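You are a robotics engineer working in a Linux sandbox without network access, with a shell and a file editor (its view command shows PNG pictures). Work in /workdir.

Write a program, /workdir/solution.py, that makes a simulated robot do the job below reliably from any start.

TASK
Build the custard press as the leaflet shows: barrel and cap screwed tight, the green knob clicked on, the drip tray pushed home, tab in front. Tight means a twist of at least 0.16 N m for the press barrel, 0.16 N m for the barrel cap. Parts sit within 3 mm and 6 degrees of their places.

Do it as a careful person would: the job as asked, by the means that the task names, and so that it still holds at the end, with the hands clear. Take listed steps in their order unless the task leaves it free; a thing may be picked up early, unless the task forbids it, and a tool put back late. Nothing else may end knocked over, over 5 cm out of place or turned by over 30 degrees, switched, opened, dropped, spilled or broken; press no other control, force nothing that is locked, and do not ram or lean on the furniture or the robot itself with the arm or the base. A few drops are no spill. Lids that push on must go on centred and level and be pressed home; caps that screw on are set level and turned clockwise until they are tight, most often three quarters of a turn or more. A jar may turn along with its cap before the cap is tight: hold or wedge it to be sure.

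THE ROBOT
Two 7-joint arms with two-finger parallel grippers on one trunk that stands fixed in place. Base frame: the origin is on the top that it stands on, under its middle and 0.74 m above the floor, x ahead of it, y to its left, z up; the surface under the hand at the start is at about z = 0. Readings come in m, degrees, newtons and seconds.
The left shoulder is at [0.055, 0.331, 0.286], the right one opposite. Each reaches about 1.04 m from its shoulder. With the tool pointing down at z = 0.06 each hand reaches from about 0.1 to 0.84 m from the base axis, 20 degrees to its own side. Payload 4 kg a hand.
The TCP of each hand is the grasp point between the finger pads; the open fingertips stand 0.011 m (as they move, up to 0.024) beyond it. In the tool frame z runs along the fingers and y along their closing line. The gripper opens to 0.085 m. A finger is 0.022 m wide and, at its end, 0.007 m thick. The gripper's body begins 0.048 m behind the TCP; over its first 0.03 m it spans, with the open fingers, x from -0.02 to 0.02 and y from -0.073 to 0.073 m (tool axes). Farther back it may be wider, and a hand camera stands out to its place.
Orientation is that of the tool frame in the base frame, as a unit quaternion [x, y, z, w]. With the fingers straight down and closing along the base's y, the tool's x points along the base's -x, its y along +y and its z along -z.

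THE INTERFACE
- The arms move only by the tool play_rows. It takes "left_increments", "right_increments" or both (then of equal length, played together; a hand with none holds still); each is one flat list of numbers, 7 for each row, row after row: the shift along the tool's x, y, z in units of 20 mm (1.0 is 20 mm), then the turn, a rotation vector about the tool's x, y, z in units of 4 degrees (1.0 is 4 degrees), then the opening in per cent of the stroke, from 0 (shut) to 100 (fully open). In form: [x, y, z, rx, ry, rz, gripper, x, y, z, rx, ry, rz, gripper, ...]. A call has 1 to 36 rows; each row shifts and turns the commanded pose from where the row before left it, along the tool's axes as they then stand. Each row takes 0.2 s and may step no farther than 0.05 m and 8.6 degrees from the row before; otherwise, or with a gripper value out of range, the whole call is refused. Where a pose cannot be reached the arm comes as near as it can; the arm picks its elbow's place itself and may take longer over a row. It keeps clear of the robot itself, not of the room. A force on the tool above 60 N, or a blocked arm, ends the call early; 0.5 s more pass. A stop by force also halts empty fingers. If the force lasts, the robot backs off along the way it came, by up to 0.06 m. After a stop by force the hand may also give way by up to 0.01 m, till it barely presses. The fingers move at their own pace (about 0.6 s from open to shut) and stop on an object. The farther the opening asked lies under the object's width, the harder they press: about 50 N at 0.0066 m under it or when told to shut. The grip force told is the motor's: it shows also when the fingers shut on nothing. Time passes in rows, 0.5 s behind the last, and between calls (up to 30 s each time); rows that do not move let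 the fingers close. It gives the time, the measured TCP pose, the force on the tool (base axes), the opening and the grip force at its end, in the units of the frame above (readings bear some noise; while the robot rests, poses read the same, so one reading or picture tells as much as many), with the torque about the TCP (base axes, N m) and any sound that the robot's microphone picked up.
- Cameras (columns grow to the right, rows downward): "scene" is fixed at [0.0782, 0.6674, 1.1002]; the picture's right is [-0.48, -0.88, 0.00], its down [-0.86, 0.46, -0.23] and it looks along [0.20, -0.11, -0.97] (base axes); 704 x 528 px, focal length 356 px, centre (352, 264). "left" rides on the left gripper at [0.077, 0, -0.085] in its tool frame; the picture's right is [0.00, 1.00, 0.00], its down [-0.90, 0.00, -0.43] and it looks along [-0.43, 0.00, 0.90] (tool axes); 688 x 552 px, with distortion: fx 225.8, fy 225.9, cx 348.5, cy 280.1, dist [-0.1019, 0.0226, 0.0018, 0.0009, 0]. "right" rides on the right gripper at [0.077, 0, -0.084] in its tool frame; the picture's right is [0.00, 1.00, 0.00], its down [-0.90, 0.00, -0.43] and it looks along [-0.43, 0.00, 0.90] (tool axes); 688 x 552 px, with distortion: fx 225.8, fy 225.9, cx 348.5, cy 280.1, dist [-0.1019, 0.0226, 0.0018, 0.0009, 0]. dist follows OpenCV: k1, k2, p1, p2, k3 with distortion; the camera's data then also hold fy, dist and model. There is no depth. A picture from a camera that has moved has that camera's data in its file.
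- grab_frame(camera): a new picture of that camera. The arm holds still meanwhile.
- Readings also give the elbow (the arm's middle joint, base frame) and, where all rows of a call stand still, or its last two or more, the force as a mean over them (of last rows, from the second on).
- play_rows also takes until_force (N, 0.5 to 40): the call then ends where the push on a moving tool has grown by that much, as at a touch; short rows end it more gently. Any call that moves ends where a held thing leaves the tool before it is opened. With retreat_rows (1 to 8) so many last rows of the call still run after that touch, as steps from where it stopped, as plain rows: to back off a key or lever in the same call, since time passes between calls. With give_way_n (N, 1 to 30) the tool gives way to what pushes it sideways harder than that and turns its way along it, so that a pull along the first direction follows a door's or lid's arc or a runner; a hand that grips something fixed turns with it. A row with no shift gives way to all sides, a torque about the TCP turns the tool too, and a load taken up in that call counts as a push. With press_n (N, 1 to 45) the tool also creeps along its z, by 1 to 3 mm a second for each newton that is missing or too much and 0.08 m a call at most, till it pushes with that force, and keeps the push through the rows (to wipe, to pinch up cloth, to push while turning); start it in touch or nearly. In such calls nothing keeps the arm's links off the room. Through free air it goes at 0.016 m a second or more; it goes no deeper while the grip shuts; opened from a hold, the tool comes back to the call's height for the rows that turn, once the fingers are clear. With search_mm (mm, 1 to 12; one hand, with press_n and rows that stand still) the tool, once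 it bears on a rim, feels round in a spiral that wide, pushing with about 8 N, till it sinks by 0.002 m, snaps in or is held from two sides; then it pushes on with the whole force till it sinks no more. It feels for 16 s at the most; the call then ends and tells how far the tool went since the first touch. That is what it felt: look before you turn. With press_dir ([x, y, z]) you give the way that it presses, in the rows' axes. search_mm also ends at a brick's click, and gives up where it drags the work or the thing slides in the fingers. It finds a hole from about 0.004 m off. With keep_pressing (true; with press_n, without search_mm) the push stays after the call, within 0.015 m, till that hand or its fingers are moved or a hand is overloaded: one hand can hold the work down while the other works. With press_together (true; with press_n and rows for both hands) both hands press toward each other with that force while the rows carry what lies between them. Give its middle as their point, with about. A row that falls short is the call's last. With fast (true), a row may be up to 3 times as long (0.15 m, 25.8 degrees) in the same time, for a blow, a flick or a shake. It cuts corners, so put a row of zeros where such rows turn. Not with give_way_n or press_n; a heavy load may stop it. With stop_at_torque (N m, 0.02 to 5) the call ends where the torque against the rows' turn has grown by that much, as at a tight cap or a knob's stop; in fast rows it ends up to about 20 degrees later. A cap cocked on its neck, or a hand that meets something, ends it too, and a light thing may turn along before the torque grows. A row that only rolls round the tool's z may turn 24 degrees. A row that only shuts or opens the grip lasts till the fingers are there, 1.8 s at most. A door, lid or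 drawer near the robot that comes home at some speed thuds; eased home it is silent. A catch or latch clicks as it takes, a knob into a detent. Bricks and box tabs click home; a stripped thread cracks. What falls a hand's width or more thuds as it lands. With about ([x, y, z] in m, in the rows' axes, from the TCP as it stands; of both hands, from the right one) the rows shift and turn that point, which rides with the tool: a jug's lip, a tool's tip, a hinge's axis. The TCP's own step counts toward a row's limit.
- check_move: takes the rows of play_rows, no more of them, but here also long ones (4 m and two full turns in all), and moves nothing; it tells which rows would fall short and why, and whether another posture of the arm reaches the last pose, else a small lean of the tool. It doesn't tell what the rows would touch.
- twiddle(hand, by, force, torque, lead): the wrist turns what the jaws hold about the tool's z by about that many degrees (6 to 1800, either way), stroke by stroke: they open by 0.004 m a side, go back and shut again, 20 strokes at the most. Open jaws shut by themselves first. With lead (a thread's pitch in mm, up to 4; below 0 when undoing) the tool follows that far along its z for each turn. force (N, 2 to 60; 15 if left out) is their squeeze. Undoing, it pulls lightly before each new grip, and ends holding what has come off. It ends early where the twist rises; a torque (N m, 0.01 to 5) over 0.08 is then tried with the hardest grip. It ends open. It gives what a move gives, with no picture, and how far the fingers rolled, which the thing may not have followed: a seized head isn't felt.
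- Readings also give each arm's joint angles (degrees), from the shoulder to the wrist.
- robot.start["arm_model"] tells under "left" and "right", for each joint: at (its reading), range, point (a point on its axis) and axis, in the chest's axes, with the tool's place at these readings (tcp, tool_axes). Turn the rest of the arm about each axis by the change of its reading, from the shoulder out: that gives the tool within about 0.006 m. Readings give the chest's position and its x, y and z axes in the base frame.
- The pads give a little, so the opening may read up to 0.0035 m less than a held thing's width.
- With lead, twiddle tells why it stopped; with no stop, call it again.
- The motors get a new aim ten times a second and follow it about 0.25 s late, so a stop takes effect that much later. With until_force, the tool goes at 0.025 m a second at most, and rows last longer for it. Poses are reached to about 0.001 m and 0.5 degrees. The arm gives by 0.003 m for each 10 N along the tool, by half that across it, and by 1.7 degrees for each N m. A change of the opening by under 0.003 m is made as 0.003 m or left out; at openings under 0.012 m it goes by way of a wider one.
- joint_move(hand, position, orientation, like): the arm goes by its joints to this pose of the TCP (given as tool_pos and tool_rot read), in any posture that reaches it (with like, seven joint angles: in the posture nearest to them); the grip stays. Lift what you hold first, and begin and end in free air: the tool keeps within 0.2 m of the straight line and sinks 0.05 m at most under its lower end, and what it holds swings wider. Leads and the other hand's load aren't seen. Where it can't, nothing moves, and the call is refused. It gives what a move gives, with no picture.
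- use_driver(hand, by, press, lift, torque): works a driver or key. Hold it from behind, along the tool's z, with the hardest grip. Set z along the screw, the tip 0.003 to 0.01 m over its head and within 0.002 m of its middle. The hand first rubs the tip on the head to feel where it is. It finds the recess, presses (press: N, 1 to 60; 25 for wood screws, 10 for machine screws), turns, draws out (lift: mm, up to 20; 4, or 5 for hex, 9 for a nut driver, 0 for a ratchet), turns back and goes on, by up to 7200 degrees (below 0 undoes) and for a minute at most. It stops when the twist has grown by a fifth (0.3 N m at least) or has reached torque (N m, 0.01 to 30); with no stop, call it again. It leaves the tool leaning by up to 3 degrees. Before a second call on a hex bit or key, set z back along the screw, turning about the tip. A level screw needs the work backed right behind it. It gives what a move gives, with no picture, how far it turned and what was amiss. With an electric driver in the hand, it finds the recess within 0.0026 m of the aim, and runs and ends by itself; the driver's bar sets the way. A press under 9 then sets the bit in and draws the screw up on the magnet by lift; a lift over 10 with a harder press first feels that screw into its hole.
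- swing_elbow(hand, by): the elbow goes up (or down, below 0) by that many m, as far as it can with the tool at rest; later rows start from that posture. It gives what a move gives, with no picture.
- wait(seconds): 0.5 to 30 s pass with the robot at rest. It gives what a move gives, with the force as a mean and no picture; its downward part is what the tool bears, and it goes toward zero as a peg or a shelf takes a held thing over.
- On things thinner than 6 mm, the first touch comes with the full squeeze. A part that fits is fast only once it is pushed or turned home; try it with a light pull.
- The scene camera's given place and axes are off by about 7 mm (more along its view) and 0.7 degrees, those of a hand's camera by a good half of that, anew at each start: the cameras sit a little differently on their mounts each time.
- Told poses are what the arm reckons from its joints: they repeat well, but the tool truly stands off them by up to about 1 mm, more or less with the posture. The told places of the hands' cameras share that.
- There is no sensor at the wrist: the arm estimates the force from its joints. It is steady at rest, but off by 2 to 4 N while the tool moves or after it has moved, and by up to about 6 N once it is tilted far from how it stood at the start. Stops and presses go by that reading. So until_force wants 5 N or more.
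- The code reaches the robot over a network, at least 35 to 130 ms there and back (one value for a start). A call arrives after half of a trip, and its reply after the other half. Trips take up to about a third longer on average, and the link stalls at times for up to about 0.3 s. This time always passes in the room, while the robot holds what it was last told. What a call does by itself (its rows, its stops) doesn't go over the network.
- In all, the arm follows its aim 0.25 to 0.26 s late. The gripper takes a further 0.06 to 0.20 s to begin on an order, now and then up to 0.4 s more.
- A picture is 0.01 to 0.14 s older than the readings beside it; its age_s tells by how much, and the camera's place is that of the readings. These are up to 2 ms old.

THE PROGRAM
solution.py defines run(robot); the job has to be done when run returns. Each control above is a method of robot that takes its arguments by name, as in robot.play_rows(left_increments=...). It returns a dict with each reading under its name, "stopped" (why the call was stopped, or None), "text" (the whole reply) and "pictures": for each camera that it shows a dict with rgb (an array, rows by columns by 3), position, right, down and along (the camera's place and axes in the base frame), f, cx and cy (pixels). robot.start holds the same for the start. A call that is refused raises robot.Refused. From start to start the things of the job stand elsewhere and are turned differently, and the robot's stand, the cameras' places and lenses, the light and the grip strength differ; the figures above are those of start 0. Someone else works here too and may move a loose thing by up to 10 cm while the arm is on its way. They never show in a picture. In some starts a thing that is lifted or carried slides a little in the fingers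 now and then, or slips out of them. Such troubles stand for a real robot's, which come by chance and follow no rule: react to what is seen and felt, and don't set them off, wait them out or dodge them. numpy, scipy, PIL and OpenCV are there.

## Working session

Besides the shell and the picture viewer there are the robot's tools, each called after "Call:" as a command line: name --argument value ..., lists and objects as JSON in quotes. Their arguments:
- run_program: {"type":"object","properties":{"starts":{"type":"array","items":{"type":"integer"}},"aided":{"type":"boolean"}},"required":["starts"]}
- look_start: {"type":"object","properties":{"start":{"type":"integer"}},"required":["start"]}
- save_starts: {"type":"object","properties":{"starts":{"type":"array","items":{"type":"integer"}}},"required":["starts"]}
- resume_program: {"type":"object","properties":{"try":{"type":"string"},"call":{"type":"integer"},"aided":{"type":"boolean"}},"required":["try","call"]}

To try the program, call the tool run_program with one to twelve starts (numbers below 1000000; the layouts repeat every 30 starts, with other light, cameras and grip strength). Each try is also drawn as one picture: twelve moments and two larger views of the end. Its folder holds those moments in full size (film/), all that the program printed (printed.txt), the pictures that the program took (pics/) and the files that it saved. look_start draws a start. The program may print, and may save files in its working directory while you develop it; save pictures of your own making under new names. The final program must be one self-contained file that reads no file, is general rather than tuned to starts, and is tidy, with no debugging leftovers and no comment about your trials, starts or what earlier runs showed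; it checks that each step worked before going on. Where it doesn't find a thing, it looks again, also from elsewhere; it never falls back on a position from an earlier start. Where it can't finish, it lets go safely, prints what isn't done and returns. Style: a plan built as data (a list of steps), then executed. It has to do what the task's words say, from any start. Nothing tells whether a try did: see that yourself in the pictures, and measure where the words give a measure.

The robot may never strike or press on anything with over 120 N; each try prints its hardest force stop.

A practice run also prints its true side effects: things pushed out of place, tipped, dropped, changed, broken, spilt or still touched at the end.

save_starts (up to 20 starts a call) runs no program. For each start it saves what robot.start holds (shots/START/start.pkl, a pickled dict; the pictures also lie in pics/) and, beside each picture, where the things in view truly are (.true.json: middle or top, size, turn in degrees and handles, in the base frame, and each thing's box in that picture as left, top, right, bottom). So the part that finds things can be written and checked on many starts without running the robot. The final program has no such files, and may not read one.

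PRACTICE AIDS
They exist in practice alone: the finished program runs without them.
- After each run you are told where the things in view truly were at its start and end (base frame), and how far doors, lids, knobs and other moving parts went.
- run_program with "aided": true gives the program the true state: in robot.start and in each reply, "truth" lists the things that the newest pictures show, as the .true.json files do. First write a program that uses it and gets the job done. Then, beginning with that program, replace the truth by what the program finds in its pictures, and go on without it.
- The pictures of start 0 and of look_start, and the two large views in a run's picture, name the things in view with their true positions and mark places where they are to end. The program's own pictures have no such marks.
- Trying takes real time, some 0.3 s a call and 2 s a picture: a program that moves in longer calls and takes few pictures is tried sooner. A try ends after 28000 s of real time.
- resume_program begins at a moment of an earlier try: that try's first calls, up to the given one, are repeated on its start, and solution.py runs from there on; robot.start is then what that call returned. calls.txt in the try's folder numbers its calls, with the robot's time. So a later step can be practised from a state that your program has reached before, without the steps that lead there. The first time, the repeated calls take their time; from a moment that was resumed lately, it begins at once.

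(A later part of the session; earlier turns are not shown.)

```bash
cd /workdir && ls && wc -l src/*.py && cat src/40_vision.py
```

```text
__pycache__
b.sh
build.sh
dev
lg.sh
pics
runs
shots
solution.py
src
start0
truth.py
v
   78 src/10_geometry.py
  115 src/20_shape.py
   99 src/30_parts.py
  406 src/40_vision.py
  176 src/50_arm.py
  185 src/60_planner.py
  567 src/70_worker.py
   50 src/80_plan.py
 1676 total
# ----------------------------------------------------------------------------
# Seeing. Solids are pairs of a shape and its pose.
# ----------------------------------------------------------------------------

# Ranges of log(red / green), log(blue / green) and log(brightness), each less the table's.
COLOURS = {
    "table": ((-0.06, 0.045), (-0.08, 0.04), (-1.3, 0.5)),
    "cream": ((0.12, 0.24), (-0.2, 0.05), (-0.7, 1)),
    "paper": ((0.12, 0.2), (0.02, 0.1), (-0.3, 1)),
    "grey": ((0.035, 0.26), (-0.02, 0.22), (-1.2, 1)),
    "black": ((-0.05, 0.3), (0.0, 0.3), (-4, -0.3)),
    "wood": ((0.25, 0.5), (-0.45, -0.12), (-1.3, 0.4)),
    "red": ((0.6, 4), (-0.36, 0.15), (-2, 1)),
    "orange": ((0.45, 1.6), (-3, -0.3), (-1.5, 1)),
    "green": ((-3, -0.2), (-3, -0.15), (-2, 1)),
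    "blue": ((-3, -0.05), (0.3, 3), (-2, 1)),
}
SEEN = 1
BIT = {"any": SEEN, **{name: 2 << i for i, name in enumerate(COLOURS)}}
BALL = unit([p for p in itertools.product((-1, 0, 1), repeat=3) if any(p)])

# How far a fit may shift (m) and turn (degrees) a thing, along and about three axes.
RESTING = (0.02, 0.02, 0, 0, 0, 10)
LEVEL = (0.004, 0.004, 0.004, 0, 0, 6)
GRIPPED = (0, 0.001, 0, 0, 0, 0.5)
CREEPING = (0.0002, 0.0002, 0.0002, 0, 0.2, 0.1)
SLIDING = (0.003, 0.0005, 0.003, 0.2, 4, 0.2)
MOUNT_PLAY = (0.004, 0.004, 0.006, 0.5, 0.5, 0.5)
FREELY = {"play": (0.004, 0.004, 0.004, 6, 6, 6), "reaches": (6, 4, 3, 2, 1.5, 1.5)}

Sighting = namedtuple("Sighting", "quality pose mount")


def best(sightings):
    return max(sightings, key=lambda sighting: sighting.quality, default=Sighting(0, None, None))


def foremost(scored, count):
    """Of pairs of a score and an item, the items with the highest scores."""
    return [item for _, item in sorted(scored, key=lambda pair: -pair[0])[:count]]


def table_colour(rgb):
    """The median of the pale green pixels, or None if there are few."""
    pixels = rgb[::4, ::4].reshape(-1, 3) + 4.0
    red, blue = (np.log(pixels[:, i] / pixels[:, 1]) for i in (0, 2))
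    green = (red + blue < -0.13) & (red > -0.35) & (red < -0.03) & (blue > -0.35) & (pixels[:, 1] > 70)
    return np.median(pixels[green], 0) if green.mean() > 0.04 else None


def camera_pose(picture):
    axes = Rotation.from_matrix(np.transpose([picture[key] for key in ("right", "down", "along")]))
    return frame(picture["position"], axes.as_matrix())


class View:
    """One picture of the hand camera: where things fall in it, its colours and its edges."""

    def __init__(self, picture, tool, width, table, mount):
        self.tool, self.width = tool, width
        self.focal, self.centre = np.array([picture["f"], picture["fy"]]), np.array([picture["cx"], picture["cy"]])
        self.rgb, self.distortion, self.table = picture["rgb"], picture["dist"], table
        self.gain = 150 / table[1]
        self.correct(mount)

    def correct(self, mount):
        """Take the camera to sit at this pose in the tool's frame."""
        self.pose = self.tool @ mount
        self.labels = self.colours() * self.uncovered()

    @property
    def eye(self):
        return self.pose[:3, 3]

    def project(self, points):
        x, y, z = np.moveaxis(carry(inv(self.pose), points), -1, 0)
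        x, y = (np.clip(c / np.maximum(z, 1e-4), -4, 4) for c in (x, y))
        k1, k2, p1, p2, k3 = self.distortion
        r2 = x * x + y * y
        scale = 1 + r2 * (k1 + r2 * (k2 + r2 * k3)) + 2 * (p1 * y + p2 * x)
        return np.stack([x * scale + p2 * r2, y * scale + p1 * r2], -1) * self.focal + self.centre

    def shows(self, points):
        """The colour bits at these points; 0 outside the picture and behind the hand."""
        return sample(self.labels, self.project(points))

    def colours(self):
        logs = np.log((cv2.GaussianBlur(np.float32(self.rgb), (0, 0), 0.7) + 4) / np.float32(self.table))
        features = np.dstack([logs[..., 0] - logs[..., 1], logs[..., 2] - logs[..., 1], logs.mean(2)])
        labels, cross = np.full(features.shape[:2], SEEN, np.uint16), cv2.getStructuringElement(cv2.MORPH_CROSS, (3, 3))
        for name, ranges in COLOURS.items():
            grow = cv2.erode if name == "table" else cv2.dilate
            labels[grow(cv2.inRange(features, *np.transpose(ranges)), cross) > 0] |= BIT[name]
        return labels

    def uncovered(self):
        mask = np.zeros(self.rgb.shape[:2], np.uint8)
        mask[4:-4, 4:-4] = 1
        for x, y, z, radius in np.vstack(hand_spheres(self.width)):
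            if x < 0.03 and z > -0.09:
                self.blank(mask, carry(self.tool, [x, y, z] + BALL * (radius * (1.3 if z < -0.03 else 1) + 1.5 * MM)))
        return mask

    def blank(self, layer, points):
        """Clear the layer within the outline of these points."""
        pixels = self.project(points[carry(inv(self.pose), points)[:, 2] > 0.005])
        if len(pixels):
            cv2.fillConvexPoly(layer, cv2.convexHull(np.round(pixels).astype(np.int32)), 0)

    @cached_property
    def grain(self):
        """For each pixel, how clearly an edge runs near it, and the doubled angle of its normal."""
        red, green, blue = cv2.split(cv2.GaussianBlur(self.rgb * np.float32(self.gain), (0, 0), 0.8))
        tensor = 0
        for layer in ((red + green + blue) / 3, 1.5 * (red - green), 1.5 * (blue - green)):
            gx, gy = (cv2.Sobel(layer, cv2.CV_32F, *order, scale=1 / 8) for order in ((1, 0), (0, 1)))
            tensor = tensor + np.dstack([gx * gx - gy * gy, 2 * gx * gy, gx * gx + gy * gy])
        tensor = cv2.GaussianBlur(tensor, (0, 0), 0.8)
        return np.float16(tensor[..., :2] / (tensor[..., 2:] + 25))

    def agreement(self, pixels, normals):
        """For each set of pixels, how well edges with these normals run through them."""
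        doubled = np.c_[normals[:, 0] ** 2 - normals[:, 1] ** 2, 2 * normals[:, 0] * normals[:, 1]]
        return np.tensordot(np.float64(sample(self.grain, pixels)), doubled, 2)

    def open_to(self, points, solids):
        """Which of the points are in the picture and not hidden."""
        keep = self.shows(points) > 0
        for shape, pose in solids:
            keep[keep] = ~shape.hides(carry(inv(pose), points[keep]), carry(inv(pose), self.eye))
        return keep

    def marks(self, shape, pose, solids=(), spacing=3.0):
        """The shape's visible edge points, their pixels and the edges' normals in the picture."""
        eye = carry(inv(pose), self.eye)
        points, tangents = shape.marks(eye, max(spacing * norm(eye - shape.middle) / self.focal[0], shape.radius / 30))
        keep = self.open_to(carry(pose, points), [(shape, pose), *solids])
        points, ahead = carry(pose, points[keep]), carry(pose, points[keep] + 0.1 * MM * tangents[keep])
        pixels = self.project(points)
        return points, pixels, unit(self.project(ahead) - pixels)[:, ::-1] * [1, -1]

    def edges(self, pixels, normals, reach):
        """How far along each normal the likeliest edge lies (pixels), and how clear it is (0 to 1)."""
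        steps = np.arange(-reach - 1, reach + 1.01, 0.25)
        places, along = pixels[:, None] + steps[:, None] * normals[:, None], normals[:, None, ::-1] * [1, -1]
        image = np.float32(self.rgb)
        left, middle, right = (cv2.remap(image, np.float32(places + k * along), None, cv2.INTER_CUBIC)
                               for k in (-1, 0, 1))
        profile = (left + middle + right) / 3
        slope = self.gain * norm(profile[:, 4:] - profile[:, :-4], axis=-1)
        before, here, after = slope[:, :-2], slope[:, 1:-1], slope[:, 2:]
        merit = np.where((here > before) & (here >= after), here * np.exp(-(steps[3:-3] / reach) ** 2), 0)
        peak = np.arange(len(pixels)), merit.argmax(1)
        fine = 0.125 * (before - after)[peak] / np.minimum((before + after - 2 * here)[peak], -1e-6)
        across = self.gain * norm((left - right)[:, 3:-3][peak], axis=-1) / 2
        clear = np.clip((here[peak] - 1.5 * across - 3) / 10, 0, 1) * (merit[peak] > 0)
        return steps[3:-3][peak[1]] + np.clip(fine, -0.25, 0.25), clear


def sample(layer, pixels):
    cols, rows = (np.clip(pixels[..., i] + 0.5, 0, layer.shape[1 - i] - 1).astype(int) for i in (0, 1))
    return layer[rows, cols]


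def levers(points, pulls, pivot):
    """How pixel offsets with these gradients grow with a shift and a turn in the pivot's axes."""
    return np.c_[pulls @ pivot[:3, :3], np.radians(np.cross(points - pivot[:3, 3], pulls) @ pivot[:3, :3])]


def crowded(pixels, normals):
    """Which edge points have another edge running close beside them."""
    apart = pixels[None] - pixels[:, None]
    across = np.abs((apart * normals[:, None]).sum(-1))
    return ((across > 0.7) & (norm(apart, axis=-1) < 3.2) & (np.abs(normals @ normals.T) > 0.93)).any(1)


def fit(part, pose, views, solids=(), play=RESTING, axes=np.eye(3), reaches=(4, 3, 2, 1.5, 1.5), mount_play=0):
    """Move the part within its play till its edges lie on those of the pictures.

    With mount_play the camera's place on the hand is fitted too.
    """
    spread, state = np.r_[play, np.broadcast_to(mount_play, 6)], np.zeros(12)
    pivot, start = frame(carry(pose, part.shape.middle), axes), pose
    cameras, views = [view.pose for view in views], [copy.copy(view) for view in views]
    for reach in reaches:
        table = [np.zeros((0, 15))]
        for view in views:
            points, pixels, normals = view.marks(part.shape, pose, solids)
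            if len(points):
                pulls = np.transpose([((view.project(points + 0.1 * MM * axis) - pixels) * normals).sum(1)
                                      for axis in (X, Y, Z)]) / (0.1 * MM)
                slopes = np.c_[levers(points, pulls, pivot), -levers(points, pulls, view.pose)] * spread
                table.append(np.c_[slopes, *view.edges(pixels, normals, reach), 1 - 0.8 * crowded(pixels, normals)])
        table, step = np.vstack(table), np.zeros(12)
        slopes, (offsets, clear, alone) = table[:, :12], table[:, 12:].T
        for _ in range(6):
            weighted = slopes.T * clear * alone / (1 + ((offsets - slopes @ step) / (0.3 * reach)) ** 2) ** 2
            step = np.linalg.solve(weighted @ slopes + np.eye(12), weighted @ offsets - state)
        state = state + step
        pose = pivot @ nudge((state * spread)[:6]) @ inv(pivot) @ start
        for view, camera in zip(views, cameras):
            view.pose = camera @ nudge((state * spread)[6:])
    found = (clear * alone) @ np.exp(-(offsets - slopes @ step) ** 2) / (alone.sum() + 8)
    return Sighting(found * painted(part, pose, views, solids) ** 0.5, pose, inv(views[0].tool) @ views[0].pose)


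class Tracing:
    """The edges of a shape just as one picture shows them. It stands in for the shape in later fits."""

    def __init__(self, shape, pose, view, squash):
        points, pixels, normals = view.marks(shape, pose @ squash, spacing=2)
        offsets, clear = view.edges(pixels, normals, 2.5)
        across, along = (ways @ view.pose[:3, :2].T for ways in (normals, normals[:, ::-1] * [1, -1]))
        points = points + across * (offsets * carry(inv(view.pose), points)[:, 2] / view.focal[0])[:, None]
        self.points, self.tangents = carry(inv(pose), points[clear > 0.4]), along[clear > 0.4] @ pose[:3, :3]
        self.middle, self.radius = shape.middle, shape.radius

    def marks(self, eye, spacing):
        return self.points, self.tangents

    def hides(self, points, eye):
        return np.zeros(len(points), bool)


def follow_in_hand(part, holds, view, solids):
    """A sighting of a held part that has had these poses in the tool's frame and may have slid since."""
    def sight(start, play, reaches):
        return fit(part, view.tool @ start, [view], solids, play, view.tool[:3, :3], reaches)

    stayed = best(sight(held, CREEPING, (2.5, 1.5, 1.5)) for held in holds)
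    if stayed.quality > 0.7:
        return stayed
    points, tangents = (carry(holds[-1], part.shape.points + k * part.shape.tangents)[::2] for k in (0, 0.1 * MM))
    shifts = MM * np.array([(x, 0, z) for x in np.arange(-14, 14.1, 0.7) for z in np.arange(-6, 18, 0.7)])
    starts = []
    for pitch in np.arange(-30, 31, 2.0):
        swivel = shift(z=0.012) @ turn(Y, pitch) @ shift(z=-0.012)
        here, ahead = (view.project(carry(view.tool @ swivel, p)) for p in (points, tangents))
        pixels = view.project(carry(view.tool, carry(swivel, points) + shifts[:, None]))
        scores = view.agreement(pixels, unit(ahead - here)[:, ::-1] * [1, -1])
        starts.append((scores.max(), frame(shifts[scores.argmax()]) @ swivel @ holds[-1]))
    slid = best(sight(start, SLIDING, (3, 2, 1.5, 1.5)) for start in foremost(starts, 4))
    return slid if 1 - slid.quality < 0.65 * (1 - stayed.quality) else stayed


def painted(part, pose, views, solids):
    """The share of the part, as far as it is in sight, that has its colour."""
    points = carry(pose, part.paint)
    labels = np.concatenate([view.shows(points[view.open_to(points, solids)]) for view in views])
    return (labels & BIT[part.colour] > 0).sum() / (len(labels) + 1)


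def fit_near(part, poses, views, solids=(), **options):
    """The best fit from those of the poses, or of small level shifts of them, whose edges agree best."""
    span = max(13.5, 80 * part.shape.radius)
    shifts = np.array(list(itertools.product(np.arange(-span, span + 1, 1.5) * MM, repeat=2)))
    starts = []
    for pose in poses:
        total = np.zeros(len(shifts))
        for view in views:
            points, pixels, normals = view.marks(part.shape, pose, solids, spacing=5)
            moves = np.array([view.project(points + MM * axis) - pixels for axis in (X, Y)]) / MM
            total += view.agreement(pixels + np.tensordot(shifts, moves, 1), normals)
        starts.append((total.max(), shift(*shifts[total.argmax()]) @ pose))
    return best(fit(part, start, views, solids, **options) for start in foremost(starts, 3))


def leaning(part, pose):
    """The pose tilted in various ways, with the part's lowest point on the table."""
    middle = frame(carry(pose, part.shape.middle))
    for way, tilt in itertools.product(range(0, 360, 30), (8, 16, 25)):
        tilted = middle @ turn(toward(way), tilt) @ inv(middle) @ pose
        yield shift(z=-carry(tilted, part.shape.skin)[:, 2].min()) @ tilted


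def supported(part, pose, solids):
    """Whether the table or a flat top of one of the solids is right under the part."""
    points = carry(pose, part.shape.skin)
    lowest = points[points[:, 2] < points[:, 2].min() + 2 * MM]
    gaps = [shape.distance(carry(inv(place), lowest)).min() for shape, place in solids if len(shape.boxes)]
    return lowest[0, 2] < 0.005 or any(abs(gap) < 0.004 for gap in gaps)


def fringe(part, pose):
    """Points on the table a little outside the part's footprint."""
    if part is LEAFLET:
        return carry(pose, LEAFLET_FRONT)
    points = carry(pose, part.shape.skin)
    ways = np.array([toward(a) for a in range(5, 360, 20)])
    corners = (points[(points @ ways.T).argmax(0)] + 0.012 * ways) * [1, 1, 0]
    return np.vstack([corners, (corners + np.roll(corners, 1, 0)) / 2])


class Field:
    """A grid over a stretch of the table, with what some views show at its cells, level by level."""

    CELL, LEVEL, MARGIN = 0.004, 0.008, 60

    def __init__(self, views, low, high):
        self.views = views
        xs, ys = (np.arange(a, b, self.CELL) for a, b in zip(low, high))
        self.ground = np.stack(np.meshgrid(xs, ys, [0.0], indexing="ij"), -1)[:, :, 0]
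        self.labels, self.shares = {}, {}

    def at(self, level):
        if level not in self.labels:
            self.labels[level] = np.array([view.shows(self.ground + level * self.LEVEL * Z) for view in self.views])
        return self.labels[level]

    @cached_property
    def table(self):
        """The cells within the outline of the table."""
        green = np.uint8((self.at(0) & BIT["table"]).any(0))
        mask, cells = np.zeros_like(green), cv2.findNonZero(cv2.morphologyEx(green, cv2.MORPH_OPEN, np.ones((7, 7))))
        return (mask if cells is None else cv2.fillConvexPoly(mask, cv2.convexHull(cells), 1)) > 0

    def share(self, colour, level):
        """How well the views agree on this colour; for the table, one view that shows it is enough."""
        if (colour, level) not in self.shares:
            hits = (self.at(level) & BIT[colour] > 0).sum(0)
            share = hits > 0 if colour == "table" else (hits / ((self.at(level) > 0).sum(0) + 0.2)) ** 2
            self.shares[colour, level] = np.pad(np.uint8(255 * share), self.MARGIN)
        return self.shares[colour, level]

    def match(self, colour, points):
        """For each cell, how well the points have this colour if their origin stands there."""
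        total = np.zeros(self.ground.shape[:2], np.uint16)
        for i, j, level in np.round(points / [self.CELL, self.CELL, self.LEVEL]).astype(int):
            i, j = (min(max(k + self.MARGIN, 0), 2 * self.MARGIN) for k in (i, j))
            total += self.share(colour, level)[i:i + total.shape[0], j:j + total.shape[1]]
        return total / np.float32(255 * len(points))

    def room(self, solids):
        """For each cell, how far it lies from the footprints of the solids."""
        free = np.ones(self.ground.shape[:2], np.uint8)
        for shape, pose in solids:
            points = carry(pose, shape.skin)
            cells = (points[points[:, 2] < 0.05] - self.ground[0, 0])[:, 1::-1] / self.CELL
            if len(cells):
                cv2.fillConvexPoly(free, cv2.convexHull(np.round(cells).astype(np.int32)), 0)
        return cv2.distanceTransform(free, cv2.DIST_L2, 5) * self.CELL

    def guesses(self, part, rest, solids):
        """For each likely place of a part that rests like this, the poses that suit its colour there."""
        steps = 1 if part.round and abs(rest[2, 2]) > 0.99 else int(min(90, part.shape.radius * 800))
        poses = [turn(Z, yaw) @ rest for yaw in np.linspace(0, 360, steps, False)]
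        scores = np.array([self.match(part.colour, carry(pose, part.paint))
                           * (0.1 + self.match("table", fringe(part, pose)) ** 2) for pose in poses], np.float16)
        inland = cv2.erode(np.uint8(self.table), np.ones((7, 7))) > 0
        peaks = np.float32(scores.max(0) * np.where(inland | (part is LEAFLET), 1, 0.2))
        size = int(0.6 * part.shape.radius / self.CELL) * 2 + 1
        tops = (peaks == cv2.dilate(peaks, np.ones((size, size)))) & (peaks > 0.015)
        if carry(rest, part.shape.skin)[:, 2].min() < 0.005:
            tops &= self.room(solids) > min(0.5 * part.shape.radius, 0.016)
        spots = []
        for spot in self.ground[tops][np.argsort(-peaks[tops])][:30]:
            near = norm(self.ground - spot, axis=-1) < 0.3 * part.shape.radius
            cells, local = self.ground[near], scores[:, near]
            places = [frame(cells[row.argmax()]) @ pose for pose, row in zip(poses, local)
                      if row.max() >= 0.7 * local.max()]
            if supported(part, places[0], solids) and all(norm(spot - other) > 0.01 for other in spots):
                spots.append(spot)
                yield places

    def best_views(self, part, pose, solids, count=3):
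        """The views that show most of the part, and largest."""
        points = carry(pose, part.paint)
        merits = [view.open_to(points, solids).mean() ** 2 / norm(view.eye - points.mean(0)) for view in self.views]
        return foremost([pair for pair in zip(merits, self.views) if pair[0] > 0.3 * max(merits)], count)

    def search(self, part, rest, solids, count=7):
        """Sightings of a part that rests like this."""
        return [fit_near(part, poses, views, solids)
                for poses in itertools.islice(self.guesses(part, rest, solids), count)
                if (views := self.best_views(part, poses[0], solids))]


class Clutter:
    """Whatever stands on the table beside the known solids, and all that lies beyond its edge."""

    TOPS = np.array([12, 24, 36, 50, 66, 85, 110, 140, 180, 230, 290]) * MM
    MARGIN = 0.008

    def __init__(self, field, solids):
        self.corner, layers = field.ground[0, 0, :2], []
        for view in field.views:
            known = np.ones(view.labels.shape, np.uint8)
            for shape, pose in solids:
                view.blank(known, carry(pose, shape.skin))
            layers.append(view.labels * (cv2.erode(known, np.ones((7, 7))) | (view.labels & BIT["table"] > 0)))
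        standing, distances = field.table.copy(), []
        for bottom in np.r_[0.002, self.TOPS[:-1]]:
            points = field.ground[standing] + bottom * Z
            labels = np.array([sample(layer, view.project(points)) for view, layer in zip(field.views, layers)])
            standing[standing] = ~(labels & BIT["table"]).any(0) & ((labels > 0).sum(0) >= 2)
            standing = cv2.morphologyEx(np.uint8(standing), cv2.MORPH_OPEN, np.ones((3, 3))) > 0
            taken = standing | ~field.table & (bottom < 0.03)
            distances.append(np.minimum(cv2.distanceTransform(np.uint8(~taken), cv2.DIST_L2, 5), 100) * field.CELL)
        self.distances = np.dstack(distances)

    def depth(self, centres, radii):
        """How deep each set of spheres comes into the clutter's margin."""
        i, j = (np.clip((centres[..., k] - self.corner[k]) / Field.CELL + 0.5, 0, self.distances.shape[k] - 1).astype(int)
                for k in (0, 1))
        gaps = np.hypot(self.distances[i, j], np.maximum(centres[..., 2:] - self.TOPS, 0)).min(-1)
        return np.maximum(radii + self.MARGIN - gaps, 0).max(-1)
```

```bash
cd /workdir && cat dev/exp.py && cat dev/ed.py && cat b.sh build.sh lg.sh
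```

```text
def matches(part,pose,view):
    pts=carry(pose,part.shape.points); px=view.project(pts); n=unit(view.project(pts+0.1*MM*part.shape.tangents@pose[:3,:3].T)-px)[:,::-1]*[1,-1]
    off,clear=view.edges(px,n,2); return px,n,off,clear,view.shows(pts)>0
def features(part,held,view,solids):
    def sight(start, play, reaches): return fit(part, view.tool @ start, [view], solids, play, view.tool[:3, :3], reaches)
    stayed=sight(held,CREEPING,(2.5,1.5,1.5))
    points, tangents = (carry(held, part.shape.points + k * part.shape.tangents)[::2] for k in (0, 0.1 * MM))
    shifts = MM * np.array([(x, 0, z) for x in np.arange(-7, 7.1, 0.7) for z in np.arange(-7, 7.1, 0.7)])
    starts = []
    for pitch in np.arange(-24, 25, 1.5):
        swivel = shift(z=0.012) @ turn(Y, pitch) @ shift(z=-0.012)
        here, ahead = (view.project(carry(view.tool @ swivel, p)) for p in (points, tangents))
        pixels = view.project(carry(view.tool, carry(swivel, points) + shifts[:, None]))
        scores = view.agreement(pixels, unit(ahead - here)[:, ::-1] * [1, -1])/len(points)-0.002*abs(pitch)-5*norm(shifts,axis=1)
        starts.append((scores.max(), frame(shifts[scores.argmax()]) @ swivel @ held))
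    S=[sight(start, SLIDING, (3, 2, 1.5, 1.5)) for start in foremost(starts, 4)]
    return dict(H=[(s.quality,inv(view.tool)@s.pose,matches(part,s.pose,view)) for s in [stayed]+S])
def sub(p,*pairs):
    p='/workdir/'+p; s=open(p).read()
    for a,b in zip(pairs[::2],pairs[1::2]):
        assert s.count(a)==1,(p,a,s.count(a)); s=s.replace(a,b)
    open(p,'w').write(s)
def cut(p,a,b,new):
    p='/workdir/'+p; s=open(p).read(); assert s.count(a)==1,(a,s.count(a)); i=s.index(a); j=s.index(b,i) if b else len(s); open(p,'w').write(s[:i]+new+s[j:])
V,A,PL,W,PN,PT,TR='src/40_vision.py','src/50_arm.py','src/60_planner.py','src/70_worker.py','src/80_plan.py','src/30_parts.py','dev/trace.py'
#!/bin/bash
cd /workdir; ./build.sh src/[1-8]0*.py dev/trace.py
#!/bin/bash
# usage: build.sh files... -> solution.py
out=/workdir/solution.py; : > $out
for f in "$@"; do cat $f >> $out; printf '\n\n' >> $out; done
python - <<'P'
s=open('/workdir/solution.py').read().rstrip()+'\n'
open('/workdir/solution.py','w').write(s); compile(s,'solution.py','exec')
P
#!/bin/bash
# lg.sh run [from-regex to-regex]: compact log
grep -v "joints allow a turn about the tool's z of: \[[-0-9., ]*\]\"\] F" /workdir/runs/$1/log.txt | sed -e 's/ tilt 0.0//g' -e 's/  */ /g' -e 's/\[ /[/g' -e 's/ \]/]/g' -e 's/ yaw -\?0 / /g' -e "s/; the commanded pose [^\"']*//" -e 's/ (left hand)//' -e 's/the force on the tool changed by as much as was asked/FORCE/' -e "s/{'hand': 'left', 'by.*lead': 2}//" -e 's/ c[0-9]*\]/]/' -e 's/ next \[.*//' | cut -c1-220 | if [ -n "$2" ]; then sed -n "/$2/,/$3/p"; else cat; fi
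```

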